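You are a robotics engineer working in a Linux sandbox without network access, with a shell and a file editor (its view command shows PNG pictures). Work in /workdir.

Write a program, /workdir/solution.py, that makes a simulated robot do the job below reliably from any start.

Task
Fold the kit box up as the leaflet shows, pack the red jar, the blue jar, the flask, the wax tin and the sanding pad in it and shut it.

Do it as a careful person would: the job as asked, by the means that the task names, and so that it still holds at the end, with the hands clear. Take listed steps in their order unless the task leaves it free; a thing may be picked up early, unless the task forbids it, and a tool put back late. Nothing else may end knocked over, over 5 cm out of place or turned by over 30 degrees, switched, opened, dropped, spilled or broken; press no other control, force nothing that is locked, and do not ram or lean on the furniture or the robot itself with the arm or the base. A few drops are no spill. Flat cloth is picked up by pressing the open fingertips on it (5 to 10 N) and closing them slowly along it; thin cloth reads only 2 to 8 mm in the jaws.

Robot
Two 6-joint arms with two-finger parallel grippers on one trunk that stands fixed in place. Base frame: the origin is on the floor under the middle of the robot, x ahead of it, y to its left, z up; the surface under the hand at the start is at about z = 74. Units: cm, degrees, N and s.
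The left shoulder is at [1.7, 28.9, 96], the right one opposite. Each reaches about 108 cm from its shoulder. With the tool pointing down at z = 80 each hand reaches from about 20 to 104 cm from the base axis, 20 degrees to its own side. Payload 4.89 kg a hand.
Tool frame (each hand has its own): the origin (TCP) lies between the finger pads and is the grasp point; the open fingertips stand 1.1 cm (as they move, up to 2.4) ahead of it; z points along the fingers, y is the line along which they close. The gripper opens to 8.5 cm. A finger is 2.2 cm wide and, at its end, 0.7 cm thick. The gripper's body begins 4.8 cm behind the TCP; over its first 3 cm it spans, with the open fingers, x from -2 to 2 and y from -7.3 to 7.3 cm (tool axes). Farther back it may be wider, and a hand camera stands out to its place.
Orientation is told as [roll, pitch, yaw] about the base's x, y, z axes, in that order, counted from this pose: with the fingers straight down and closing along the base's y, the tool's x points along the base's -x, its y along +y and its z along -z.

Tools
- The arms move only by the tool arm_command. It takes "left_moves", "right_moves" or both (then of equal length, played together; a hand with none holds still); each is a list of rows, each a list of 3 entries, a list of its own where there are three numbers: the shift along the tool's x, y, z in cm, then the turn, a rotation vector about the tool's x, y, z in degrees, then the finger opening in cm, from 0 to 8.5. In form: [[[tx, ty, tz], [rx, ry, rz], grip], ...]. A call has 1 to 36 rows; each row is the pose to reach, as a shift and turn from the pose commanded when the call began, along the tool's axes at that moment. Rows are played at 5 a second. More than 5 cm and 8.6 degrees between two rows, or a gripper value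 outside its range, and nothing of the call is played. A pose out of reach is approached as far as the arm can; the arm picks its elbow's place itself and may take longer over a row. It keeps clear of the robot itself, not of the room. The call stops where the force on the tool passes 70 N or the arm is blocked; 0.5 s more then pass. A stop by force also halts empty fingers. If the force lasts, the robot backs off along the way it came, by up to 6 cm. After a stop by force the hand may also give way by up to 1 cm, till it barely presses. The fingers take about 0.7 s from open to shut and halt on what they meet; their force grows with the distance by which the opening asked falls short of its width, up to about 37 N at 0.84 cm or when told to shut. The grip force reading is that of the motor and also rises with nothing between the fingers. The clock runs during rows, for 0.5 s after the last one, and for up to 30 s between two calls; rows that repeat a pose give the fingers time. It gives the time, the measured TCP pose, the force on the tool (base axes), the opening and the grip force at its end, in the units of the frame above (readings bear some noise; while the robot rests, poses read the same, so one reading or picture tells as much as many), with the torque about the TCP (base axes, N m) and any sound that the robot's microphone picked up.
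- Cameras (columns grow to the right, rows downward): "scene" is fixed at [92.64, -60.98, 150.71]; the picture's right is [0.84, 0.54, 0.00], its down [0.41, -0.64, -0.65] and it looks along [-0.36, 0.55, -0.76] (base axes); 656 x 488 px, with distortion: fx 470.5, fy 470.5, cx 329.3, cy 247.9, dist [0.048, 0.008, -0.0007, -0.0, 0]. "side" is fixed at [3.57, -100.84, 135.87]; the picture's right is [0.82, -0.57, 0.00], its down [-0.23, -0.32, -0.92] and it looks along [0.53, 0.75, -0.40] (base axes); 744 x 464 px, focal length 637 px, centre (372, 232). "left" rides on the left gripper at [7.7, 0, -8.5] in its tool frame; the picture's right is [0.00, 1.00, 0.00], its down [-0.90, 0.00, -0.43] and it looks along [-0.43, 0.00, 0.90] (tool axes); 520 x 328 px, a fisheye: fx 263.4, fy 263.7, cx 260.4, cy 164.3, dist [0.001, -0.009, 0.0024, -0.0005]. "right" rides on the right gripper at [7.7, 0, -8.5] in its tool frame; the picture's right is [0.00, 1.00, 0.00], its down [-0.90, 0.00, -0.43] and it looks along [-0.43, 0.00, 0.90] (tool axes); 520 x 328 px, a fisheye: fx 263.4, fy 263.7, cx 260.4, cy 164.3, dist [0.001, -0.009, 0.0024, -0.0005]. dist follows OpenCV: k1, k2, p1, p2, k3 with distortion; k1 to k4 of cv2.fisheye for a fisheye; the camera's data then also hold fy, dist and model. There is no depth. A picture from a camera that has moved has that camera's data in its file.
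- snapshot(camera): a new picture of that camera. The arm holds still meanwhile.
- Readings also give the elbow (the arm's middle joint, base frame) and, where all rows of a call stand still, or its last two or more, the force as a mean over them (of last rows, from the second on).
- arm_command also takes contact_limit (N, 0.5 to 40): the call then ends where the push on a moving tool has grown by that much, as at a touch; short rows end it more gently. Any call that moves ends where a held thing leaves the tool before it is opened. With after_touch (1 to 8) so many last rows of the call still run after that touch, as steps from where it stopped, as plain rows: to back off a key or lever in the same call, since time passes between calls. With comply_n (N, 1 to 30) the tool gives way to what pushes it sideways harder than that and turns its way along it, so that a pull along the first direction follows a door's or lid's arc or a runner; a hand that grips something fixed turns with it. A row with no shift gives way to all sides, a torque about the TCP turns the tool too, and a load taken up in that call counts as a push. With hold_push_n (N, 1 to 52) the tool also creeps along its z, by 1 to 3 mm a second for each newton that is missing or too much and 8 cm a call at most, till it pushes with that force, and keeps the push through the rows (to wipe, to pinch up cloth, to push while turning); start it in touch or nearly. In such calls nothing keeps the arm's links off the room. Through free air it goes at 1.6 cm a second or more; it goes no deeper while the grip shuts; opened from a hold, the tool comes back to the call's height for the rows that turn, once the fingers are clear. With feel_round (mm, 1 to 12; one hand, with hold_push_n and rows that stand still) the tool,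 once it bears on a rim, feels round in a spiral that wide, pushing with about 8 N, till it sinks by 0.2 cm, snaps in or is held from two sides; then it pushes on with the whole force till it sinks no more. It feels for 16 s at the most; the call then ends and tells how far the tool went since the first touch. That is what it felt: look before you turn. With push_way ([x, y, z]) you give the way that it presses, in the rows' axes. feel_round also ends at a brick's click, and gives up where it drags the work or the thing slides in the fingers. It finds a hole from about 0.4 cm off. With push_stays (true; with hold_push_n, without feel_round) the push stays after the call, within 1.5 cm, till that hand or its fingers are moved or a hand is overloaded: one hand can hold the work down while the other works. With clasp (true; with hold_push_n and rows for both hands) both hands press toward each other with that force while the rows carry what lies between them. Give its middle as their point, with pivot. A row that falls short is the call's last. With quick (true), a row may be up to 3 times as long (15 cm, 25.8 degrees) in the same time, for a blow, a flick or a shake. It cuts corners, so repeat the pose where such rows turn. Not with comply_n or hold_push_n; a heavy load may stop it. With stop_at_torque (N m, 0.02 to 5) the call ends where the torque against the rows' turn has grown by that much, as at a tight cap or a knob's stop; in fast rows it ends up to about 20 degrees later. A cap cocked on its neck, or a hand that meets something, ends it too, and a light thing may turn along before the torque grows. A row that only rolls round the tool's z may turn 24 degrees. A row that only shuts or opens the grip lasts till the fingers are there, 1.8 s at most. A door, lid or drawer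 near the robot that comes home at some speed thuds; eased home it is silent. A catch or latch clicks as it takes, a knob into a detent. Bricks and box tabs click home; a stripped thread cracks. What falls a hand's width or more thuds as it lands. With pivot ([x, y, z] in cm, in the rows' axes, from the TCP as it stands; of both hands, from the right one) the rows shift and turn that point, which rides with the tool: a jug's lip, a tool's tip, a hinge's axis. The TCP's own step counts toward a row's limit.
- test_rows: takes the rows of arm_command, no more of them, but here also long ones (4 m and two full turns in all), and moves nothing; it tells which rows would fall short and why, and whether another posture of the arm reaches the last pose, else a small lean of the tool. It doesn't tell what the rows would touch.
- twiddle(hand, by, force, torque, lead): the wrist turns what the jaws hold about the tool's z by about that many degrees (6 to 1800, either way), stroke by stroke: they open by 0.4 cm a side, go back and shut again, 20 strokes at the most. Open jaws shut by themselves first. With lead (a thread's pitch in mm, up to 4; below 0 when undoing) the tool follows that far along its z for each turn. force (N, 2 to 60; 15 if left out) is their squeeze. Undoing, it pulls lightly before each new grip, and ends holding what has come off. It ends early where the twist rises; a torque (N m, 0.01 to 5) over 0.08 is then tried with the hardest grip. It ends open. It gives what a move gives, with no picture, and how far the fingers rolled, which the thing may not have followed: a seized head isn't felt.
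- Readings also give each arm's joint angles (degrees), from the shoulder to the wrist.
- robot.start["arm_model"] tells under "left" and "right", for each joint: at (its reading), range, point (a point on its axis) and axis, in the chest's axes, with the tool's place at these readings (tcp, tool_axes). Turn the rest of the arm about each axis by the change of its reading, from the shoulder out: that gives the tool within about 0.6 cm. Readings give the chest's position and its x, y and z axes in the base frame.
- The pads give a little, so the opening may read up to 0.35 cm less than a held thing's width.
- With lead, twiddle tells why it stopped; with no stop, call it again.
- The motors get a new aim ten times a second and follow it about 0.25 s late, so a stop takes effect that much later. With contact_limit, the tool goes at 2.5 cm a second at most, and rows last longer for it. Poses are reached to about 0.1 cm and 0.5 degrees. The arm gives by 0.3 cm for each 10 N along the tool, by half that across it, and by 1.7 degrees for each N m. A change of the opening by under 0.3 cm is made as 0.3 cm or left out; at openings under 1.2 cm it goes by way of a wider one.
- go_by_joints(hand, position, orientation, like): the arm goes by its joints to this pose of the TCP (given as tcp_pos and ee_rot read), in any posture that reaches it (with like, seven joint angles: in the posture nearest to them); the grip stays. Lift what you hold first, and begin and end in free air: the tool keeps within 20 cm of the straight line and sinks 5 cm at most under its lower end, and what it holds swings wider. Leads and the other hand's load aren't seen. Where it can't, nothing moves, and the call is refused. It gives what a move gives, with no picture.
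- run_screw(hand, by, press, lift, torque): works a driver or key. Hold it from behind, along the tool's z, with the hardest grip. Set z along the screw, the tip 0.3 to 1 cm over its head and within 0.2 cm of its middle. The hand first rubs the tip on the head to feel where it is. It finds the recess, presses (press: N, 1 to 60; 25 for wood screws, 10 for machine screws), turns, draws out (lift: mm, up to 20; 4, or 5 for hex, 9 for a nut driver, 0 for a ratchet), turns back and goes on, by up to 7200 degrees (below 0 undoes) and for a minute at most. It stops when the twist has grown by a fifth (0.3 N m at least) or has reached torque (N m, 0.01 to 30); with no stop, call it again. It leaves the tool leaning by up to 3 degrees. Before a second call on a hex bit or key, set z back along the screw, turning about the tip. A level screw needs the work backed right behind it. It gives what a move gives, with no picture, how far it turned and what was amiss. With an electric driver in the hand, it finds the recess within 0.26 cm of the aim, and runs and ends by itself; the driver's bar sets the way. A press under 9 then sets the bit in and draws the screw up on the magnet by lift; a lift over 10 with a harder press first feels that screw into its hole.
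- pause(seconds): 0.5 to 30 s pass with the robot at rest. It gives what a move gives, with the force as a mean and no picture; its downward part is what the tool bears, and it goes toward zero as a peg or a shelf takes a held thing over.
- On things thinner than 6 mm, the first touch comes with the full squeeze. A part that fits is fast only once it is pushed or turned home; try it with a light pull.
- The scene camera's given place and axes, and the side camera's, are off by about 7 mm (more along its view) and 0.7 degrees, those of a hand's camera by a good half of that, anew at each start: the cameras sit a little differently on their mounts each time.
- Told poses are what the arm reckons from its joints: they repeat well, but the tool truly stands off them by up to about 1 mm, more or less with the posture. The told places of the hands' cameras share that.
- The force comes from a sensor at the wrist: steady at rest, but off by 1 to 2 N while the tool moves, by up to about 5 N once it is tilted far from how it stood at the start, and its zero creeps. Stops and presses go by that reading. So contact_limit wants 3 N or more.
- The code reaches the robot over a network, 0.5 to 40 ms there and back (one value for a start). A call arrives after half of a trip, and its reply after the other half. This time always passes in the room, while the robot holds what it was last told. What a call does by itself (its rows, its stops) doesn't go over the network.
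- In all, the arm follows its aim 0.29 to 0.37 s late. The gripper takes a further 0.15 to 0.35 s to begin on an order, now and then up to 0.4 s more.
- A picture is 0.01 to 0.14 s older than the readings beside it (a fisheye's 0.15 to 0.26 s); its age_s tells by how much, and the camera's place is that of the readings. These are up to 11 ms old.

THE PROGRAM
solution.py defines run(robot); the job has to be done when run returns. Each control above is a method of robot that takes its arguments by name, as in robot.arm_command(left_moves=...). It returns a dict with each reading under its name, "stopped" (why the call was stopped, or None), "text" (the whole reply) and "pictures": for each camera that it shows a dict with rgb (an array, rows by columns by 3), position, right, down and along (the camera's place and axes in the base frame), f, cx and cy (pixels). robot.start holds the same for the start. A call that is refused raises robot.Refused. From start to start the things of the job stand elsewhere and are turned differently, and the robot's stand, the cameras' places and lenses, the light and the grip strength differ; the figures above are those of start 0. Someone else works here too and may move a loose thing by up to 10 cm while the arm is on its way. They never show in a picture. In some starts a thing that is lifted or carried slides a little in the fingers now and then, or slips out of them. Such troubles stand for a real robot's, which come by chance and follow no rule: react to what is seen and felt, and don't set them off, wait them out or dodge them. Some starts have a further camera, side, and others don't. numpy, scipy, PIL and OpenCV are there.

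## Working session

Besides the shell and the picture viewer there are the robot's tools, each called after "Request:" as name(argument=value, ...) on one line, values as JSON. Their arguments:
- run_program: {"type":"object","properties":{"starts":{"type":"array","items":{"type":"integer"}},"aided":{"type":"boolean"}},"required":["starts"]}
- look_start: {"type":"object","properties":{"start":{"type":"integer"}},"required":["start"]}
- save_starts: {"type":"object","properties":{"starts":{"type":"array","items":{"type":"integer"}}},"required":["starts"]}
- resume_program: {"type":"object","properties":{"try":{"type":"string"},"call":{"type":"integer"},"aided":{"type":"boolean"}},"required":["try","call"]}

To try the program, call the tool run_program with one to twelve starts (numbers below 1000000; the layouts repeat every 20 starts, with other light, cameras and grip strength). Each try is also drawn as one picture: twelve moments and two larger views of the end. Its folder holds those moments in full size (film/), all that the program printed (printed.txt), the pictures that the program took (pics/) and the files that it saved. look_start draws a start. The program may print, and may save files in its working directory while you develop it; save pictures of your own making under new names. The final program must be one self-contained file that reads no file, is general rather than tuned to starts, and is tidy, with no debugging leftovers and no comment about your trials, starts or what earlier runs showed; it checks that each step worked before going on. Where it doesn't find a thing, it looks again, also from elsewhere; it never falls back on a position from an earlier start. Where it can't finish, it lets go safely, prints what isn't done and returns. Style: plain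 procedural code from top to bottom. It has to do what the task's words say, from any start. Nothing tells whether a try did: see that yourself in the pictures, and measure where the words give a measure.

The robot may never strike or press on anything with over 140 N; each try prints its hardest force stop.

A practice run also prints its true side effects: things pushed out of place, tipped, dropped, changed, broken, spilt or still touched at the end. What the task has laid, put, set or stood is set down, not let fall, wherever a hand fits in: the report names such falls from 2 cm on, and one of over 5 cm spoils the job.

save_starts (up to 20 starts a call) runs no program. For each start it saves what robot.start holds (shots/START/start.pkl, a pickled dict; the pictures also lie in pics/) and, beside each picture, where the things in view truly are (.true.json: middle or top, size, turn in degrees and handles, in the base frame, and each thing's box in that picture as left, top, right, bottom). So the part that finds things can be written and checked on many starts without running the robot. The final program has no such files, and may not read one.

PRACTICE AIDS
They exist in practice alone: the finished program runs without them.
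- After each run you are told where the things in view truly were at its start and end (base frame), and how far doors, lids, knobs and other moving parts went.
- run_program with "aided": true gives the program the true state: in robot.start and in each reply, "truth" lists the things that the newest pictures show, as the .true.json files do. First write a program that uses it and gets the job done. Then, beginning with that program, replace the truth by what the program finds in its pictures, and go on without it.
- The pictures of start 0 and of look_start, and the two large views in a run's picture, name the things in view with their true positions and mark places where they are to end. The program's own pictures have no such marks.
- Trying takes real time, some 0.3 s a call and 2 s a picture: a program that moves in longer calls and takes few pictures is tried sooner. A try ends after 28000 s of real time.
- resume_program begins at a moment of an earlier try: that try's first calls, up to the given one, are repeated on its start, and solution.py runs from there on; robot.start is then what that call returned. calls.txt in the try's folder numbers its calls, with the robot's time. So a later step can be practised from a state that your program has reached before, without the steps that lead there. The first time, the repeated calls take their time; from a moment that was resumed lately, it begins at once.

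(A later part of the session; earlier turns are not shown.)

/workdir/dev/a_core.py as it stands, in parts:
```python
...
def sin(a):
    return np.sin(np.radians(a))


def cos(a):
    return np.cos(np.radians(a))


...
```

```bash
cd /workdir; cat runs/*/printed.txt | grep -oE "g [0-9.-]+ [a-zA-Z].*" | sed -E 's/^g [0-9.-]+ //' | sort | uniq -c | sort -rn | head; cat runs/*/printed.txt | grep "   >" | cut -c1-150 | sed -E 's/[0-9.]+/N/g' | sort | uniq -c | sort -rn | head; cat dev/e9.py dev/e10.py | head -70; tail -25 runs/025_start15/printed.txt | cut -c1-220; tail -32 runs/034_start15/printed.txt | cut -c1-220
```

```text
      4 stopped in row 3 (right hand): the held thing left the tool; the comma
      3 stopped in row 1 (left hand): the held thing left the tool; the comman
      2 stopped in row 7 (left hand): the held thing left the tool; the comman
      2 stopped in row 3 (right hand): the force on the tool passed its limit 
      2 stopped in row 3 (left hand): the force on the tool passed its limit a
      1 stopped in row 7 (right hand): the force on the tool passed its limit 
      1 stopped in row 7 (left hand): the force on the tool passed its limit a
      1 stopped in row 4 (right hand): the force on the tool passed its limit 
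      1 stopped in row 4 (left hand): the force on the tool changed by as much
      1 stopped in row 2 (left hand): the force on the tool changed by as much
     20    > stops so far: N, the hardest at N N
      2    > heard: click, click
      1    > taken


def run(robot):
    begin(robot)
    S['box'] = true_box()
    hand='right'
    length=11.35
    for N in (8,14):
        pose = pad_poses(-Y*8.16, -Y, 0, 5.0)
        move({hand: pose(length+0.9, 4)})
        edge, preload = catch_edge(hand, pose, box_axes() @ Y, length, N)
        for h in (0.2,0.5,0.8,1.1,1.5,2.0,2.5,3.0,3.5,4.0,4.6):
            a=np.degrees(np.arcsin(h/length))
            move({hand: pose(edge*cos(a)-preload-0.3*min(a/25,1), h)})
            t=things(); p=in_box(tip_of(hand))+[0,-2.49,-0.26]
            f,tp,i=[t[n]['now'] for n in ('front','top','inner')]
            z=5.52*sin(f)+0.67*sin(f+tp)+5.15*sin(f+tp+i); y=5.52*cos(f)+0.67*cos(f+tp)+5.15*cos(f+tp+i)
            print(f"h {h} tip {p[1]:.2f} {p[2]:.2f} ang {f} {tp} {i} card {-8.16-y:.2f} {z:.2f} F {force(hand)} g {reading(hand,'finger_gap')}")
            if z<0.5*p[2]-0.2: break
        move({hand: pose(length+0.9, h)})


def run(robot):
    begin(robot)
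    S['box'] = true_box()
    state('start')
    h = 'right'
    R = posture(0)
    raise_hand(h, 9)
    move({h: at_box([0, -7.6, 9], R, 0)})
    move({h: at_box([0, -7.6, 6.5], R, 0)})
    for n in (8, 16, 28, 40):
        move({h: [S[h]] * 7}, hold_push_n=n, push=-Z)
        state(f'press {n} F {force(h)} tip {in_box(tip_of(h))}')
    print(S['reply']['text'], S['reply'].keys())
    move({h: at_box([0, -7.6, 9], R, 0)})
    state('up')
    move({h: at_box([0, -3, 9], posture(0, 30, -Y), 8.5)})
    shot('right')
    shot('scene')
    T = things()
    for n in ('front', 'top', 'inner'): print(T.get(n))
left_ft_force: [1.4, 0.7, 44.1]
left_mean force: [1.63, 0.62, 43.55]
left_still pressing with: 45
left_moment: [-0.48, 0.27, -0.11]
left_finger_gap: 0.0
left_finger_force: 35.1
left_joint angles: [7.1, 34.2, 0.0, 119.7, 162.4, 61.8, 15.9]
left_elbow: [29.71, 38.38, 131.1]
right_tcp_pos: [58.02, -1.77, 82.07]
right_ee_rot: [-0.2, 0.0, 7.1]
right_ft_force: [-8.6, -2.8, 41.4]
right_mean force: [-8.29, -1.68, 38.33]
right_moment: [-0.22, 0.35, -0.02]
right_finger_gap: 0.0
right_finger_force: 34.5
right_joint angles: [26.0, 34.6, 0.0, 94.5, 129.1, 90.2, 18.8]
right_elbow: [27.39, -30.8, 130.99]
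right joints allow a turn about the tool's z of: [150.0, -190.0]
chest position: [-0.16, -0.03, 96.01]
chest axes: [[1.0, 0.0, 0.0018], [0.0, 1.0, 0.0002], [-0.0018, -0.0002, 1.0]] dict_keys(['stopped', 'text', 'time', 'left_tcp_pos', 'left_ee_rot', 'left_ft_force', 'left_mean force', 'left_still pressing with', 'left_mom
   t251 r tip [-0.3  -7.78  8.4 ] err [-0.27 -0.23 -0.6 ] F [0.2 0.5 0.6] g 0.0 
t251 up ([57.1, 5.6, 74.1], 7.0, 0) Lbe=87 Lfe=90 Lside=90 Rbe=87 Rside=90 front=90 inner=85 top=94
{'name': 'kit box front wall', 'centre': [58.1, -2.5, 76.9], 'moves': 'turns', 'axis': [-0.99, -0.12, 0.0], 'pivot': [58.1, -2.5, 74.1], 'now': 89.5, 'shut_open': [90.0, 0.0]}
{'name': 'kit box wall top', 'centre': [58.0, -2.2, 79.6], 'moves': 'turns', 'axis': [-0.99, -0.12, 0.0], 'pivot': [58.1, -2.6, 79.6], 'now': 94.1, 'shut_open': [90.0, 0.0]}
{'name': 'kit box inner wall', 'centre': [58.0, -1.8, 76.9], 'handles': [[58.0, -1.8, 75.0]], 'moves': 'turns', 'axis': [-0.99, -0.12, 0.0], 'pivot': [58.0, -1.9, 79.6], 'now': 85.1, 'shut_open': [90.0, 0.0]}
t384 front held ([57.3, 5.7, 74.1], 6.0, 0) Lfe=90 Lside=90 Lw=93 Rw=93 flap=56 front=90 inner=85 top=94
t389 up [ 1.6  2.  -0.1] ([57.3, 5.7, 74.2], 6.0, 0) Lfe=90 Lw=93 Rbe=89 Rw=93 back=86 front=90 inner=85 lid=5 top=94
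t391 close [2.1 3.6 0. ] ([57.3, 5.7, 74.2], 6.0, 0) Lbe=90 Lfe=90 Lw=93 Rbe=90 back=90 front=90 inner=85 lid=38 top=94
t393 cup 50 [2.3 3.3 0.7] ([57.3, 5.7, 74.2], 6.0, 0) Lbe=90 Lfe=90 Rbe=90 Rw=93 back=90 front=90 inner=85 lid=47 top=94
t394 cup 57 [1.2 3.1 0.3] ([57.3, 5.7, 74.2], 6.0, 0) Lbe=90 Lfe=90 Rbe=90 back=90 flap=56 front=90 inner=85 lid=54 top=94
t396 cup 62 [0.6 2.1 1.3] ([57.3, 5.7, 74.1], 6.0, 0) Lbe=90 Lfe=90 Rbe=90 back=90 flap=56 front=90 inner=85 lid=60 top=94
   t402 r tip [ -0.   -11.65   8.92] err [-0.01  0.09 -0.57] F [ 0.8 -0.6  1.4] g 0.0 
t402 near [ 0.8 -0.6  1.4] ([57.4, 4.8, 74.1], 6.0, 0) Lbe=90 Lfe=90 Rbe=90 back=90 flap=56 front=90 inner=85 lid=56 top=94
t403 horn -9.6 [ 0.2 -0.6  0.2] [1.6 1.2 1.5] ([57.4, 4.8, 74.1], 6.0, 0) Lbe=90 Lfe=90 Rbe=90 back=90 flap=56 front=90 inner=85 lid=56 top=94
t404 horn -8.6 [-0.4 -2.4  1.1] [1.1 3.2 3.1] ([57.4, 4.8, 74.1], 6.0, 0) Lbe=90 Lfe=90 Rbe=90 back=90 flap=68 front=90 inner=85 lid=54 top=94
t405 horn -7.8 [ 0.4 -2.8  1.3] [1.3 3.  3.3] ([57.4, 4.8, 74.1], 6.0, 0) Lbe=90 Lfe=90 Rbe=90 back=90 flap=83 front=90 inner=85 lid=54 top=94
t406 horn -7.15 [-0.4 -2.3  2.7] [2.2 2.2 1.6] ([57.4, 4.8, 74.1], 6.0, 0) Lbe=90 Lfe=90 Rbe=90 back=90 flap=94 front=90 inner=85 lid=56 top=94
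t410 cup 68 [-0.5  4.4  8. ] [-1.7 -2.4 10.5] ([57.4, 4.9, 74.1], 6.0, 0) Lbe=90 Lfe=90 Rbe=90 back=90 flap=95 front=90 inner=85 lid=57 top=94
t411 cup 73 [ 0.5  4.1 10. ] [-1.2 -2.1 10.4] ([57.4, 4.9, 74.1], 6.0, 0) Lbe=90 Lfe=90 Rbe=90 back=90 flap=103 front=90 inner=85 lid=62 top=94
t413 cup 78 [1.3 3.1 7.6] [-1.4 -2.3 10.3] ([57.4, 4.9, 74.1], 6.0, 0) Lbe=90 Lfe=90 Rbe=90 back=90 flap=110 front=90 inner=85 lid=70 top=94
t414 cup 83 [-1.5  2.4  8. ] [-1.4 -2.2 10.4] ([57.4, 4.9, 74.1], 6.0, 0) Lbe=90 Lfe=90 Rbe=90 back=90 flap=111 front=90 inner=85 lid=76 top=94
t417 cup 88 [0.  1.6 2.8] ([57.5, 4.3, 74.1], 6.0, 0) Lbe=90 Rbe=90 Rw=93 back=90 flap=94 front=90 inner=85 lid=86 top=94
t418 cup 93 [0.5 1.6 2.7] ([57.5, 4.3, 74.1], 6.0, 0) Lbe=90 Rbe=90 Rw=93 back=90 flap=90 front=90 inner=85 lid=90 top=94
t424 released ([57.5, 4.3, 74.2], 6.0, 0) Lbe=90 Lfe=90 Rbe=90 back=88 flap=87 front=90 inner=85 lid=93 top=94
t449 rested ([57.5, 4.3, 74.2], 6.0, 0) Lbe=90 Lfe=90 Rbe=90 back=88 flap=87 front=90 inner=85 lid=93 top=94
{'top': 94.1, 'front': 89.5, 'inner': 85.2, 'flap': 86.6, 'Lfe': 89.6, 'lid': 93.2, 'Lw': 93.0, 'Lside': 89.9, 'Rw': 92.8, 'back': 87.8, 'Rbe': 89.5, 'Lbe': 89.5}
```

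```bash
cd /workdir; for r in 020 022 023 024; do echo "== $r"; cat runs/${r}_start15/printed.txt | cut -c1-190 | tail -32; done 2>/dev/null | head -130; tail -32 runs/024_start15/solution.py
```

```text
== 020
t33   set ([57.0, 5.5, 74.1], 7.0, 0) Lbe=-29 Lfe=-29 Lside=89
t42   catch 4.90 push 11.7 [11.9  0.8 -0.4] ([57.0, 5.5, 74.1], 7.0, 0) Lfe=-29 Lside=89
t43   catch 4.73 push 14.7 [15.1 -0.4 -0.2] ([57.0, 5.5, 74.1], 7.0, 0) Lfe=-29 Lside=89
   !! hands 0.9 apart at t43 row 28/29
t55 over 160 F [2.2 0.7 9.1] ([57.0, 5.6, 74.1], 7.0, 0) Lfe=-29 Lside=89 Rbe=-50 Rfe=-50 Rside=153
t57   set ([57.0, 5.6, 74.1], 7.0, 0) Lfe=-29 Lside=89 Rbe=-23 Rfe=-23 Rside=88
t72 ear 1 1 over 155 F [-0.5  0.3  0.1] ([57.0, 5.6, 74.1], 7.0, 0) Lfe=-29 Lside=89 Rbe=150 Rfe=-23 Rside=82
t74   set ([57.0, 5.6, 74.1], 7.0, 0) Lfe=-29 Lside=89 Rbe=87 Rfe=-23 Rside=80
t88 ear -1 1 over 155 F [0.8 0.7 0.1] ([57.0, 5.6, 74.1], 7.0, 0) Lbe=151 Lfe=-29 Lside=82 Rfe=-23 Rside=80
t90   set ([57.0, 5.6, 74.1], 7.0, 0) Lbe=87 Lfe=-29 Lside=82 Rfe=-23 Rside=80
t90 back ears ([57.0, 5.6, 74.1], 7.0, 0) Lbe=87 Lfe=-29 Lside=82 Rfe=-23 Rside=80
   t91 r tip [-0.37 -2.83  8.16] err [-0.42  0.08 -0.65] F [ 0.1 -1.3  1. ] g 0.0 
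t118 ear 1 -1 over 152 F [-0.3 -1.2  0.6] ([57.0, 5.5, 74.1], 7.0, 0) Lbe=87 Lside=82 Rbe=87 Rfe=150 Rside=84
t121   set ([57.0, 5.5, 74.1], 7.0, 0) Lbe=87 Lside=82 Rbe=87 Rfe=86 Rside=82
t135 ear -1 -1 over 152 F [ 1.  -0.5  0.6] ([57.0, 5.5, 74.1], 7.0, 0) Lbe=87 Lfe=149 Lside=85 Rbe=87 Rfe=86 Rside=82
t137   set ([57.0, 5.5, 74.1], 7.0, 0) Lbe=87 Lfe=86 Lside=84 Rbe=87 Rside=82
t137 front ears ([57.0, 5.5, 74.1], 7.0, 0) Lbe=87 Lfe=86 Lside=84 Rbe=87 Rside=82
t144   catch 11.00 push 9.5 [  1.7 -11.5   3.8] ([57.0, 5.5, 74.1], 7.0, 0) Lbe=87 Lside=84 Rbe=87 Rfe=86 Rside=82
t155 over 92 F [ 0.6 -1.4  0.1] ([57.0, 5.6, 74.1], 7.0, 0) Lbe=87 Lfe=86 Lside=84 Rbe=87 Rfe=86 Rside=82 front=2
t157   set ([57.0, 5.6, 74.1], 7.0, 0) Lbe=87 Lfe=86 Lside=84 Rbe=87 Rside=82 front=2
Traceback (most recent call last):
  File "solution.py", line 364, in run
    expect('front', 15)
    ~~~~~~^^^^^^^^^^^^^
  File "solution.py", line 206, in expect
    if not lo <= ANG[name] <= hi: raise Trouble(f'{name} is {ANG[name]}')
                                  ^^^^^^^^^^^^^^^^^^^^^^^^^^^^^^^^^^^^^^^
<run_path>.Trouble: front is 1.9
== 022
t146 tap -1 ([57.0, 5.5, 74.1], 7.0, 0) Lbe=87 Lfe=86 Lside=90 Rbe=87 Rfe=86 Rside=82
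t158 tap 1 ([57.1, 5.5, 74.1], 7.0, 0) Lbe=87 Lfe=86 Lside=90 Rbe=87 Rfe=86 Rside=89
t165   catch 10.87 push 13.3 [  1.5 -14.1   3.7] ([57.1, 5.5, 74.1], 7.0, 0) Lbe=87 Lside=90 Rbe=87 Rfe=86 Rside=89
t176 front over F [ 0.2 -0.7  0.2] ([57.1, 5.6, 74.1], 7.0, 0) Lbe=87 Lfe=86 Lside=90 Rbe=87 Rfe=86 Rside=89 top=27
t178   set ([57.1, 5.6, 74.1], 7.0, 0) Lbe=87 Lfe=86 Lside=90 Rbe=87 Rfe=86 Rside=89 top=27
Traceback (most recent call last):
  File "solution.py", line 371, in run
    expect('front', 15)
    ~~~~~~^^^^^^^^^^^^^
  File "solution.py", line 206, in expect
    if not lo <= ANG[name] <= hi: raise Trouble(f'{name} is {ANG[name]}')
                                  ^^^^^^^^^^^^^^^^^^^^^^^^^^^^^^^^^^^^^^^
<run_path>.Trouble: front is -0.0
== 023
t165   catch 10.87 push 11.5 [  1.1 -12.6   4.1] ([57.1, 5.5, 74.1], 7.0, 0) Lbe=87 Lside=90 Rbe=87 Rfe=86 Rside=89
t171 top broken F [ 2.1 -6.8  3.8] ([57.1, 5.6, 74.1], 7.0, 0) Lbe=87 Lfe=86 Rbe=87 Rfe=86 Rside=89 front=2 inner=15 top=34
t173   set ([57.1, 5.6, 74.1], 7.0, 0) Lbe=87 Lside=90 Rbe=87 Rfe=86 Rside=89 inner=3 top=15
t175 spatula F [-0.8 -2.3  0.8] ([57.1, 5.6, 74.1], 7.0, 0) Lbe=87 Lside=90 Rbe=87 Rfe=86 Rside=89 inner=3 top=15
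t178 under F [-0.1 -7.6  2.1] ([57.1, 5.6, 74.1], 7.0, 0) Lbe=87 Lfe=86 Rbe=87 Rfe=86 Rside=89 front=4 inner=8 top=24
t180 lift F [-0.4 -7.3  0.4] ([57.1, 5.6, 74.1], 7.0, 0) Lbe=87 Lfe=86 Rbe=87 Rfe=86 Rside=89 front=42 inner=4 top=18
t182 lift F [-1.3 -5.2  2. ] ([57.1, 5.6, 74.1], 7.0, 0) Lbe=87 Lfe=89 Rbe=87 Rfe=89 Rside=88 front=88 inner=4 top=16
t190   set ([57.1, 5.6, 74.1], 7.0, 0) Lbe=87 Lside=89 Rbe=87 Rfe=86 Rside=88 front=42 inner=3 top=14
t194 fork 50 20 F [-0.7 -2.9  1.3] ([57.1, 5.6, 74.1], 7.0, 0) Lbe=87 Lside=88 Rbe=87 Rfe=86 Rside=88 front=56 inner=3 top=14
t196 fork 55 45 F [-0.5 -2.6 -0.6] ([57.1, 5.6, 74.1], 7.0, 0) Lbe=87 Lfe=88 Rbe=87 Rfe=88 Rside=88 front=70 inner=3 top=16
t197 fork 65 65 F [-0.2 -3.6  2.4] ([57.1, 5.6, 74.1], 7.0, 0) Lbe=87 Lfe=89 Rbe=87 Rfe=89 Rside=88 front=86 inner=4 top=18
t199 fork 78 70 F [ 0.3 -5.4  5.1] ([57.1, 5.6, 74.1], 7.0, 0) Lbe=87 Lfe=90 Rbe=87 Rfe=90 Rside=88 front=90 inner=10 top=32
t200 fork 90 70 F [-1.9 -5.8  5.9] ([57.1, 5.6, 74.1], 7.0, 0) Lbe=87 Lfe=90 Rbe=87 Rfe=90 Rside=88 front=90 inner=12 top=50
t202 roll 80 F [-1.6 -4.5  5.5] gap 4.6 1.8 ([57.1, 5.6, 74.1], 7.0, 0) Lbe=87 Lfe=90 Rbe=87 Rfe=90 Rside=88 front=90 inner=12 top=64
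t204 roll 90 F [-1.7 -4.7  6.4] gap 4.36 2.5 ([57.1, 5.6, 74.1], 7.0, 0) Lbe=87 Lfe=90 Rbe=87 Rfe=90 Rside=88 front=90 inner=13 top=74
t206 roll 105 F [-1.6 -3.9  9.2] gap 4.2 2.5 ([57.1, 5.6, 74.1], 7.0, 0) Lbe=87 Lfe=90 Rbe=87 Rfe=90 Rside=89 front=90 inner=13 top=90
t207 roll 120 F [-1.9 -5.1 14.5] gap 3.84 6.0 ([57.1, 5.6, 74.1], 7.0, 0) Lbe=87 Lfe=90 Rbe=87 Rfe=90 Rside=90 front=90 inner=16 top=97
   t210 r tip [ 0.06 -6.76  3.49] err [0.05 0.03 0.17] F [-0.3 -0.9  2.6] g 3.16 stopped in row 3 (right hand): the held thing left the tool; the comma
t210 roll 135 F [-0.3 -0.9  2.6] gap 3.16 1.8 ([57.1, 5.6, 74.1], 7.0, 0) Lbe=87 Lfe=90 Rbe=87 Rfe=90 Rside=90 front=90 inner=31 top=97
   t212 r tip [ 0.07 -7.08  3.05] err [0.06 0.02 0.08] F [-0.6 -1.   2.5] g 2.56 stopped in row 3 (right hand): the held thing left the tool; the comma
t212 roll 150 F [-0.6 -1.   2.5] gap 2.56 1.7 ([57.1, 5.6, 74.1], 7.0, 0) Lbe=87 Lfe=90 Rbe=87 Rfe=90 Rside=90 front=90 inner=49 top=96
t214 roll 165 F [1.1 2.  4. ] gap 1.88 0.0 ([57.1, 5.6, 74.1], 7.0, 0) Lbe=87 Lfe=90 Rbe=87 Rfe=90 Rside=90 front=89 inner=63 top=96
t216 roll 180 F [1.2 8.3 5.1] gap 1.84 32.6 ([57.1, 5.6, 74.1], 7.0, 0) Lbe=87 Lfe=90 Rbe=87 Rfe=90 Rside=90 front=89 inner=64 top=96
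t217 squeeze F [1.4 8.  5.5] gap 1.84 32.5 ([57.1, 5.6, 74.1], 7.0, 0) Lbe=87 Lfe=90 Rbe=87 Rfe=90 Rside=90 front=89 inner=65 top=96
   t219 r tip [ 0.05 -7.44  3.17] err [0.01 0.32 0.32] F [1.2 2.  1.4] g 4.04 
t219 open F [1.2 2.  1.4] ([57.1, 5.6, 74.1], 7.0, 0) Lbe=87 Lfe=90 Rbe=87 Rfe=90 Rside=90 front=88 inner=50 top=90
== 024
   > taken
t219 start ([57.1, 5.6, 74.1], 7.0, 0) Lbe=87 Lfe=90 Rbe=87 Rfe=90 Rside=90 front=88 inner=50 top=90
{'name': 'kit box front wall', 'centre': [58.1, -2.6, 76.9], 'moves': 'turns', 'axis': [-0.99, -0.12, 0.0], 'pivot': [58.0, -2.5, 74.1], 'now': 87.9, 'shut_open': [90.0, 0.0]}
{'name': 'kit box wall top', 'centre': [58.0, -2.4, 79.7], 'moves': 'turns', 'axis': [-0.99, -0.12, 0.0], 'pivot': [58.1, -2.7, 79.6], 'now': 89.7, 'shut_open': [90.0, 0.0]}
{'name': 'kit box inner wall', 'centre': [57.8, -0.2, 77.7], 'handles': [[57.6, 1.1, 76.3]], 'moves': 'turns', 'axis': [-0.99, -0.12, 0.0], 'pivot': [58.0, -2.1, 79.7], 'now': 49.9, 'shut_op
   t220 r tip [-0.05 -6.75  2.9 ] err [-0.   -0.35 -0.3 ] F [0.2 0.6 2.1] g 4.56 
t222 down F [0.6 0.5 1.3] ([57.1, 5.6, 74.1], 7.0, 0) Lbe=87 Lfe=90 Rbe=87 Rfe=90 Rside=90 front=88 inner=52 top=87
t223 pinch 3.8 F [ 0.2 -1.8  1.2] gap 3.96 6.3 ([57.1, 5.6, 74.1], 7.0, 0) Lbe=87 Lfe=90 Rbe=87 Rfe=90 Rside=90 front=88 inner=61 top=84
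t224 pinch 3.2 F [ 0.1 -4.2  0.6] gap 3.04 4.4 ([57.1, 5.6, 74.1], 7.0, 0) Lbe=87 Lfe=90 Rbe=87 Rfe=90 Rside=89 front=90 inner=66 top=89
   t226 r tip [ 0.01 -6.97  1.1 ] err [ 0.02 -0.05 -0.  ] F [-1.4 -1.9 -0.4] g 2.81 stopped in row 3 (right hand): the held thing left the tool; the comma
t226 pinch 2.8 F [-1.4 -1.9 -0.4] gap 2.81 3.6 ([57.1, 5.6, 74.1], 7.0, 0) Lbe=87 Lfe=90 Rbe=87 Rfe=90 Rside=89 front=90 inner=66 top=92
t228 pinch 2.4 F [ 2.3 -2.5  3.1] gap 2.44 4.7 ([57.1, 5.6, 74.1], 7.0, 0) Lbe=87 Lfe=90 Rbe=87 Rfe=90 Rside=89 front=89 inner=70 top=92
t230 pinch 2.0 F [ 2.2 -0.8  1.8] gap 2.2 8.8 ([57.1, 5.6, 74.1], 7.0, 0) Lbe=87 Lfe=90 Rbe=87 Rfe=90 Rside=89 front=89 inner=79 top=86
t232 pinch 1.6 F [1.  2.4 1.7] gap 1.88 15.7 ([57.1, 5.6, 74.1], 7.0, 0) Lbe=87 Lfe=90 Rbe=87 Rfe=90 Rside=89 front=89 inner=89 top=79
t234 pinch 1.0 F [ 0.6 -0.2  4.1] gap 1.08 6.6 ([57.1, 5.6, 74.1], 7.0, 0) Lbe=87 Lfe=90 Rbe=87 Rfe=90 Rside=89 front=90 inner=108 top=70
t235 pinch 0 F [ 2.  -0.7  3.8] gap 0.92 31.0 ([57.1, 5.6, 74.1], 7.0, 0) Lbe=87 Lfe=90 Rbe=87 Rfe=90 Rside=89 front=90 inner=110 top=71
t238 open ([57.1, 5.6, 74.1], 7.0, 0) Lbe=87 Lfe=90 Rbe=87 Rfe=90 Rside=89 front=90 inner=102 top=77
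        move({hand: roll_pose(wall, a)}, cm=0.6)
        state(f'fork {wall} {a} F {force(hand)}')
    shot('scene')
    for a in (80, 90, 105, 120, 135, 150, 165, 180):
        move({hand: roll_pose(90, a)}, cm=0.3, deg=2)
        state(f'roll {a} F {force("right")} gap {reading("right", "finger_gap")} {reading("right", "finger_force")}')
        if np.linalg.norm(force(hand)) > 40: raise Trouble('jam')
    shot('scene')
    move({'right': (*S['right'][:2], 0.0)})
    state(f'squeeze F {force("right")} gap {reading("right", "finger_gap")} {reading("right", "finger_force")}')
    move({'right': (*S['right'][:2], 4.0)})
    state(f'open F {force("right")}')
    shot('scene')


def run(robot):
    begin(robot)
    S['box'] = true_box()
    state('start')
    h = 'right'
    T = things()
    for n in ('front', 'top', 'inner'): print(T[n])
    R = posture(0)
    def pinch(gap, z, yo=-8.31): return at_box([0, yo + gap / 2, z], R, gap)
    move({h: pinch(4.5, 3.2, -8.6)})
    move({h: pinch(4.5, 1.6, -8.6)}, cm=0.5)
    state(f'down F {force(h)}')
    for gap, z in ((3.8, 1.4), (3.2, 1.2), (2.8, 1.1), (2.4, 1.1), (2.0, 1.1), (1.6, 1.1), (1.0, 1.1), (0, 1.1)):
        move({h: [pinch(gap, z) if gap > 0.9 else (*S[h][:2], 0)] * 3})
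        state(f'pinch {gap} F {force(h)} gap {reading(h, "finger_gap")} {reading(h, "finger_force")}')
    move({h: (*S[h][:2], 5)})
    state('open')
```

```bash
cd /workdir; ls runs/025_start15/pics runs/034_start15/film runs/023_start15/pics | head -60; python3 - <<'E'
import cv2,glob,numpy as np
a=[cv2.imread(f) for f in sorted(glob.glob('runs/025_start15/pics/*right.png'))[-1:]+sorted(glob.glob('runs/025_start15/pics/*scene.png'))[-1:]]
fl=sorted(glob.glob('runs/034_start15/film/*'))
a+=[cv2.imread(fl[3]),cv2.imread(fl[-1])]
a=[cv2.resize(x,(800,int(800*x.shape[0]/x.shape[1]))) for x in a]
a=[np.pad(x,((0,620-x.shape[0]),(0,0),(0,0))) for x in a]
cv2.imwrite('/tmp/o.png',np.vstack([np.hstack(a[:2]),np.hstack(a[2:])]))
E
```

```text
runs/023_start15/pics:
115_scene.json
115_scene.png
125_scene.json
125_scene.png
128_scene.json
128_scene.png

runs/025_start15/pics:
155_right.json
155_right.png
156_scene.json
156_scene.png

runs/034_start15/film:
00_377s.png
01_377s.png
02_397s.png
03_397s.png
04_397s.png
05_421s.png
06_421s.png
07_449s.png
08_449s.png
09_449s.png
10_449s.png
11_449s.png
```

View /tmp/o.png

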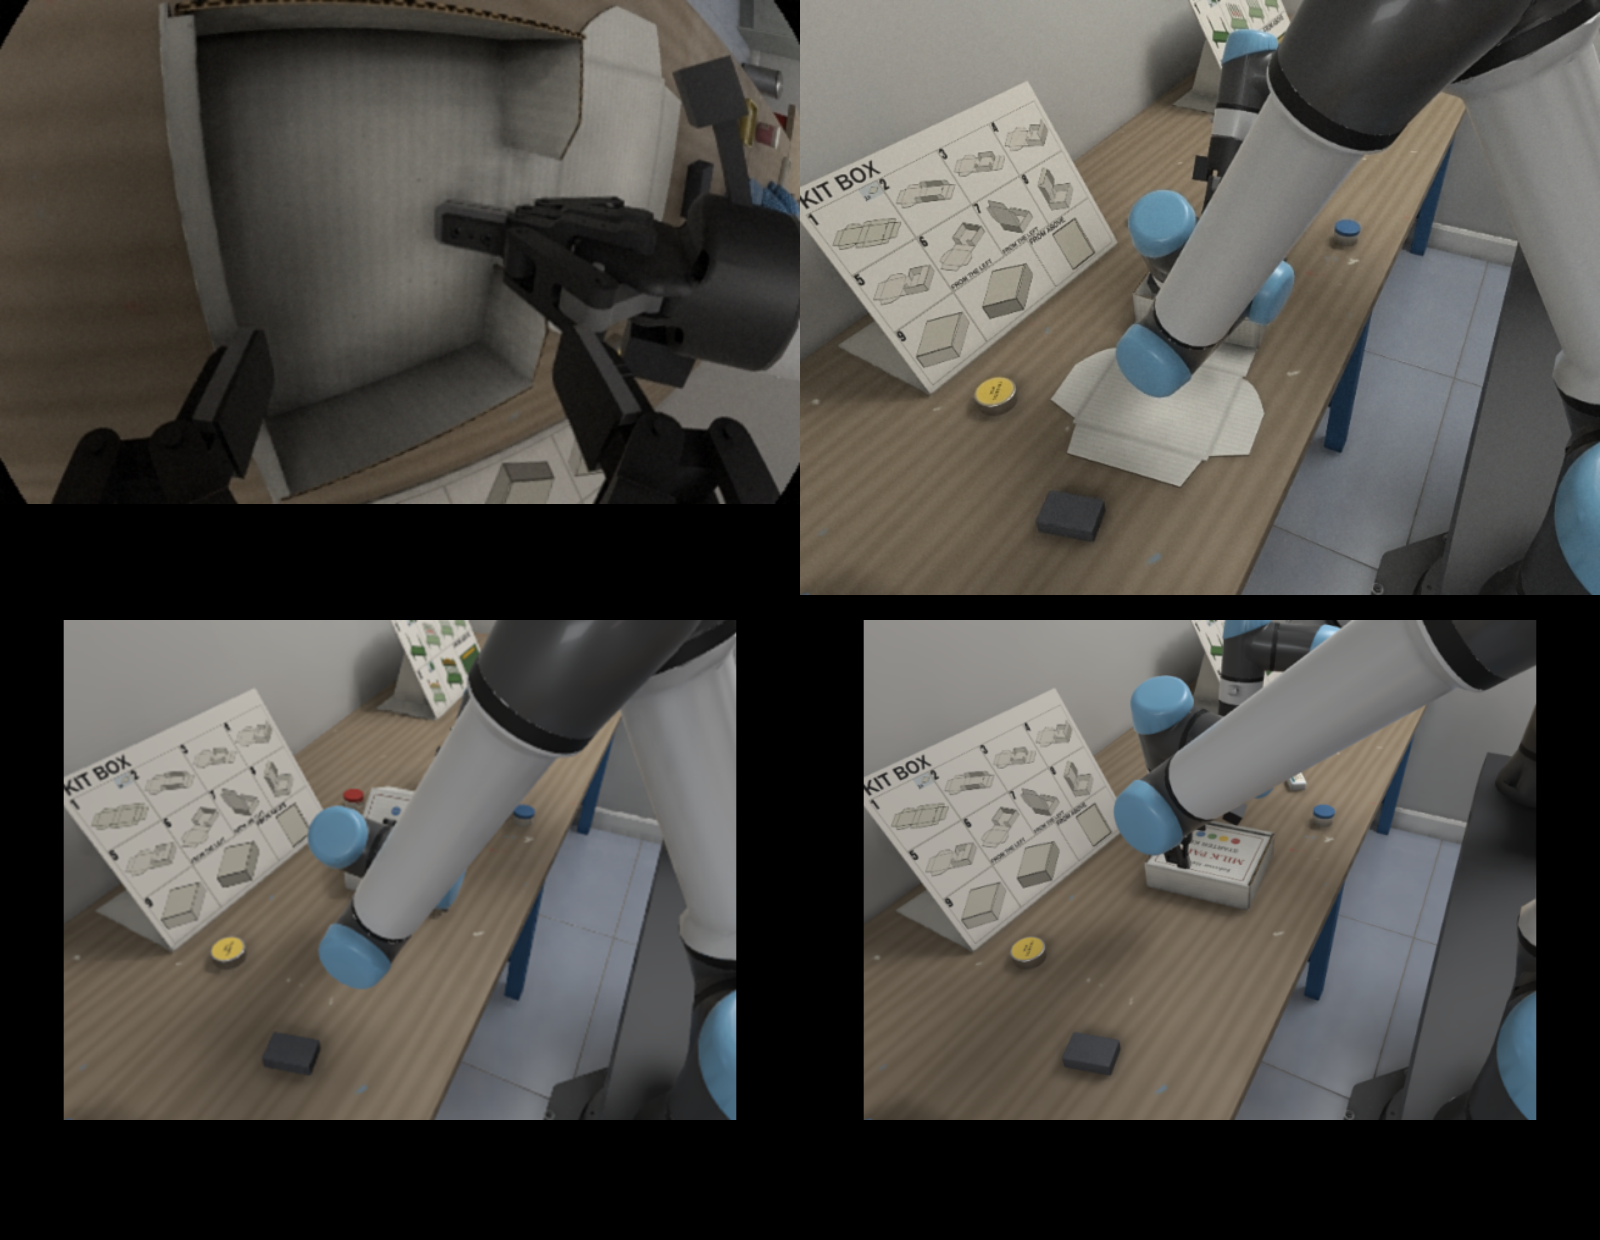

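```bash
cd /workdir; cat > t/layout.py <<'E'
import numpy as np, itertools, sys
from scipy.optimize import minimize
# order: red, blue, flask, tin, pad ; (length along tool x, width along closing, corner radius)
IT=[(4.4,4.4,2.2),(4.4,4.4,2.2),(7.3,3.6,0.5),(5.4,5.4,2.7),(6.6,4.2,0.1)]
def sd(P,c,a,l,w,r):
    d=P-c; u=np.abs(np.stack([d@[np.cos(a),np.sin(a)],d@[-np.sin(a),np.cos(a)]],-1))-[l/2-r,w/2-r]
    return np.linalg.norm(np.maximum(u,0),axis=-1)+np.minimum(u.max(-1),0)-r
def outline(c,a,l,w,r):
    t=np.radians(np.arange(0,360,15)+.01); p=np.c_[np.sign(np.cos(t))*(l/2-r)+r*np.cos(t),np.sign(np.sin(t))*(w/2-r)+r*np.sin(t)]
    p=np.r_[p,[[x,s*w/2] for s in(-1,1) for x in np.linspace(-(l/2-r),l/2-r,5)],[[s*l/2,y] for s in(-1,1) for y in np.linspace(-(w/2-r),w/2-r,3)]]
    return p@np.array([[np.cos(a),np.sin(a)],[-np.sin(a),np.cos(a)]])+c
def margins(v):
    v=v.reshape(5,3); m=[]
    O=[outline(v[i,:2],v[i,2],*IT[i]) for i in range(5)]
    for i,(l,w,r) in enumerate(IT):
        c,a=v[i,:2],v[i,2]; A=np.array([[np.cos(a),np.sin(a)],[-np.sin(a),np.cos(a)]])
        m+=[8.8-np.abs(O[i][:,0]).max(),O[i][:,1].min()+6.8,7.5-O[i][:,1].max()]
        e=w/2+.4+(2.7 if i<2 else 3.0)
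        K=np.array([[x,s*e] for x in(-1.4,1.4) for s in(-1,1)])@A+c
        m+=[9.5-np.abs(K[:,0]).max(),K[:,1].min()+7.35,np.maximum(7.65-K[:,1],np.minimum(3.7-np.abs(K[:,0]),11.5-K[:,1])).min()]
        F=np.array([[x,s*(w/2+.4+t)] for x in(-1.1,0,1.1) for s in(-1,1) for t in(0,1.2)])@A+c
        m+=[np.maximum(7.65-F[:,1],np.minimum(3.7-np.abs(F[:,0]),9.0-F[:,1])).min()]
        for j in range(i):
            m+=[min(sd(O[i],v[j,:2],v[j,2],*IT[j]).min(),sd(O[j],c,a,l,w,r).min()),sd(F,v[j,:2],v[j,2],*IT[j]).min()]
    return np.array(m)
rng=np.random.default_rng(int(sys.argv[1])); res=[]
import time; t0=time.time()
while time.time()-t0<200:
    v=np.c_[rng.uniform(-6,6,5),rng.uniform(-4,4,5),rng.choice([0,np.pi/2],5)].ravel()
    o=minimize(lambda z:-z[-1],np.r_[v,-3],constraints={'type':'ineq','fun':lambda z:margins(z[:-1])-z[-1]},method='SLSQP',options={'maxiter':40})
    res.append((margins(o.x[:-1]).min(),o.x[:-1].reshape(5,3)))
res.sort(key=lambda r:-r[0]); print(len(res))
for m,v in res[:4]:
    v=v.copy(); v[:,2]=(np.degrees(v[:,2])+90)%180-90; print(round(m,2),np.round(v,1).tolist())
E
python3 t/layout.py 1 & python3 t/layout.py 2; wait
```

```text
322
0.38 [[6.2, -0.8, 7.4], [-3.8, 4.9, 90.0], [-4.7, -1.1, 39.8], [1.8, -3.7, 80.0], [2.3, 3.5, 79.3]]
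0.35 [[6.2, -0.9, -16.8], [-3.7, 4.2, 70.0], [0.1, -2.8, 90.0], [-5.0, -1.0, 28.4], [2.1, 4.9, 1.7]]
0.28 [[-6.3, -1.8, -0.0], [-0.5, -3.2, -62.2], [2.7, 3.3, 59.9], [5.8, -0.8, -7.5], [-3.6, 3.9, 90.0]]
0.27 [[-3.9, 2.7, 47.3], [-6.3, -1.5, 17.1], [-0.5, -2.6, -65.4], [1.1, 4.3, 21.0], [5.2, -0.7, 0.9]]
329
0.28 [[3.7, -4.3, -81.6], [0.8, 5.0, -79.5], [-4.9, 2.2, 0.0], [3.9, 0.8, -45.2], [-3.7, -3.2, -90.0]]
0.28 [[-1.2, 4.7, 90.0], [-6.3, 2.1, -0.0], [4.8, 2.5, -40.4], [3.4, -2.5, 56.6], [-3.0, -2.7, -53.3]]
0.28 [[-2.6, 3.1, 24.0], [-1.4, -3.5, -66.0], [4.5, -1.7, 8.9], [-5.8, -0.9, 3.6], [3.6, 3.6, -80.0]]
0.26 [[4.1, -0.7, -11.4], [1.2, -4.3, -87.0], [-4.6, -1.8, -26.2], [3.1, 4.5, 90.0], [-3.0, 3.4, 63.8]]
```

```bash
cd /workdir; cat > t/layout.py <<'E'
import numpy as np, itertools, sys, time
from scipy.optimize import minimize
ALL=np.array([(4.4,4.4,2.2,2.5),(4.4,4.4,2.2,2.5),(7.3,3.6,0.7,2.9),(5.4,5.4,2.7,3.0),(6.6,4.2,0.1,2.9)])
t=np.radians(np.arange(0,360,22.5)+.01)
def shape(l,w,r,e):
    p=np.c_[np.sign(np.cos(t))*(l/2-r)+r*np.cos(t),np.sign(np.sin(t))*(w/2-r)+r*np.sin(t)]
    p=np.r_[p,[[x,s*w/2] for s in(-1,1) for x in np.linspace(-(l/2-r),l/2-r,5)],[[s*l/2,y] for s in(-1,1) for y in np.linspace(-(w/2-r),w/2-r,3)]]
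    K=[[x,s*(w/2+.3+e)] for x in(-1.4,1.4) for s in(-1,1)]
    F=[[x,s*(w/2+.3+u)] for x in(-1.1,0,1.1) for s in(-1,1) for u in(0,1.2)]
    return np.r_[p,K,F]
def margins(z,IT,SH):
    v=z[:-1].reshape(5,3); g=z[-1]; c,s=np.cos(v[:,2]),np.sin(v[:,2])
    A=np.stack([np.c_[c,s],np.c_[-s,c]],1); W=SH@A+v[:,None,:2]; O,K,F=W[:,:32],W[:,32:36],W[:,36:]
    L=np.einsum('ijpk,jlk->ijpl',W[:,None]-v[None,:,None,:2],A)
    u=np.abs(L)-(IT[:,:2]/2-IT[:,2:3])[None,:,None]
    d=np.linalg.norm(np.maximum(u,0),axis=-1)+np.minimum(u.max(-1),0)-IT[None,:,None,2]
    i,j=np.tril_indices(5,-1)
    return np.r_[8.45-np.abs(O[...,0]).max(1),O[...,1].min(1)+6.3,7.1-O[...,1].max(1),9.2-np.abs(K[...,0]).max(1),K[...,1].min(1)+7.0,
       np.maximum(7.35-K[...,1],np.minimum(3.3-np.abs(K[...,0]),11.0-K[...,1])).min(1),np.maximum(7.2-F[...,1],np.minimum(3.2-np.abs(F[...,0]),8.5-F[...,1])).min(1),
       np.minimum(d[i,j,:32].min(1),d[j,i,:32].min(1))-g,d[i,j,36:].min(1)-g]
rng=np.random.default_rng(int(sys.argv[1])); res=[]; t0=time.time()
while time.time()-t0<240:
    order=np.arange(5) if sys.argv[1]=='1' else rng.permutation(5)
    IT=ALL[order]; SH=np.array([shape(*i) for i in IT])
    v=np.c_[rng.uniform(-6,6,5),rng.uniform(-4,4,5),rng.choice([0,np.pi/2],5)].ravel()
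    o=minimize(lambda z:-z[-1],np.r_[v,-3],jac=lambda z:-np.eye(16)[-1],constraints={'type':'ineq','fun':margins,'args':(IT,SH)},method='SLSQP',options={'maxiter':50})
    if margins(o.x,IT,SH).min()>-.03: res.append((o.x[-1],o.x[:-1].reshape(5,3),order))
res.sort(key=lambda r:-r[0]); print(len(res))
for m,v,o in res[:7]:
    v=v.copy(); v[:,2]=(np.degrees(v[:,2])+90)%180-90; print(round(m,2),o,np.round(v,1).tolist())
E
export OMP_NUM_THREADS=1; python3 t/layout.py 1 & python3 t/layout.py 2; wait
```

```text
1161
0.91 [2 1 0 3 4] [[-3.7, -2.6, 53.0], [-6.3, 2.2, -18.9], [6.3, 1.8, -11.2], [3.1, -3.6, -71.8], [0.0, 4.9, 2.7]]
0.69 [4 1 0 3 2] [[-3.5, -2.4, 53.0], [5.9, 2.2, -23.6], [-6.3, 2.2, -18.9], [3.1, -3.3, -66.3], [-0.1, 4.6, 15.1]]
0.69 [1 3 4 0 2] [[5.1, 3.6, 36.2], [-2.0, -3.7, -78.8], [-1.0, 3.3, -50.7], [-6.3, 1.8, 5.2], [4.5, -2.5, -46.5]]
0.69 [0 3 4 1 2] [[4.2, 4.2, 90.0], [-2.8, -3.6, 77.0], [3.8, -2.4, 63.9], [-6.3, 0.7, -14.4], [-2.3, 5.1, -4.8]]
0.58 [2 3 0 1 4] [[4.2, 0.4, -0.0], [-3.6, 3.7, -19.9], [3.5, -4.1, -78.8], [3.5, 4.9, -78.8], [-3.0, -3.0, -89.7]]
0.55 [3 2 0 1 4] [[1.3, -3.7, -78.8], [-2.0, 4.8, -9.5], [6.3, -1.6, 11.0], [4.8, 4.6, 42.3], [-4.6, -0.8, 27.8]]
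0.55 [3 0 2 1 4] [[5.7, -0.6, -11.9], [1.5, -4.1, 71.9], [-4.8, -2.3, -41.9], [4.0, 4.9, -78.8], [-2.0, 3.4, 28.6]]
1166
0.82 [0 1 2 3 4] [[-1.6, -4.1, 80.4], [5.1, 3.6, 36.2], [4.5, -2.4, -44.3], [-5.8, -0.3, -11.3], [-1.1, 4.9, -2.7]]
0.8 [0 1 2 3 4] [[4.2, 4.9, 90.0], [-6.3, -0.1, -6.0], [-2.5, 5.0, -6.4], [-1.9, -3.6, -75.3], [4.6, -1.5, -35.6]]
0.48 [0 1 2 3 4] [[6.3, 0.4, 11.2], [-4.1, -3.5, -62.5], [1.5, 3.3, -82.4], [2.7, -3.6, -86.7], [-4.6, 2.5, 41.7]]
0.46 [0 1 2 3 4] [[6.3, 1.9, 11.2], [2.3, 4.7, 5.1], [-3.9, 4.0, -29.8], [-4.3, -1.5, 40.2], [2.5, -2.6, -76.2]]
0.43 [0 1 2 3 4] [[-0.2, 4.9, -56.3], [-4.6, 2.9, 47.2], [4.8, 1.2, 0.3], [2.8, -3.7, -78.8], [-3.9, -3.0, -90.0]]
0.32 [0 1 2 3 4] [[-5.1, -2.2, -37.1], [6.3, 1.2, 11.2], [2.2, 4.8, 10.2], [-4.5, 4.1, -36.8], [1.3, -1.6, -24.3]]
0.26 [0 1 2 3 4] [[4.2, 4.9, 90.0], [0.6, 2.0, 56.2], [4.8, -2.4, -42.8], [-0.9, -3.6, 69.8], [-5.2, 1.4, -0.0]]
```

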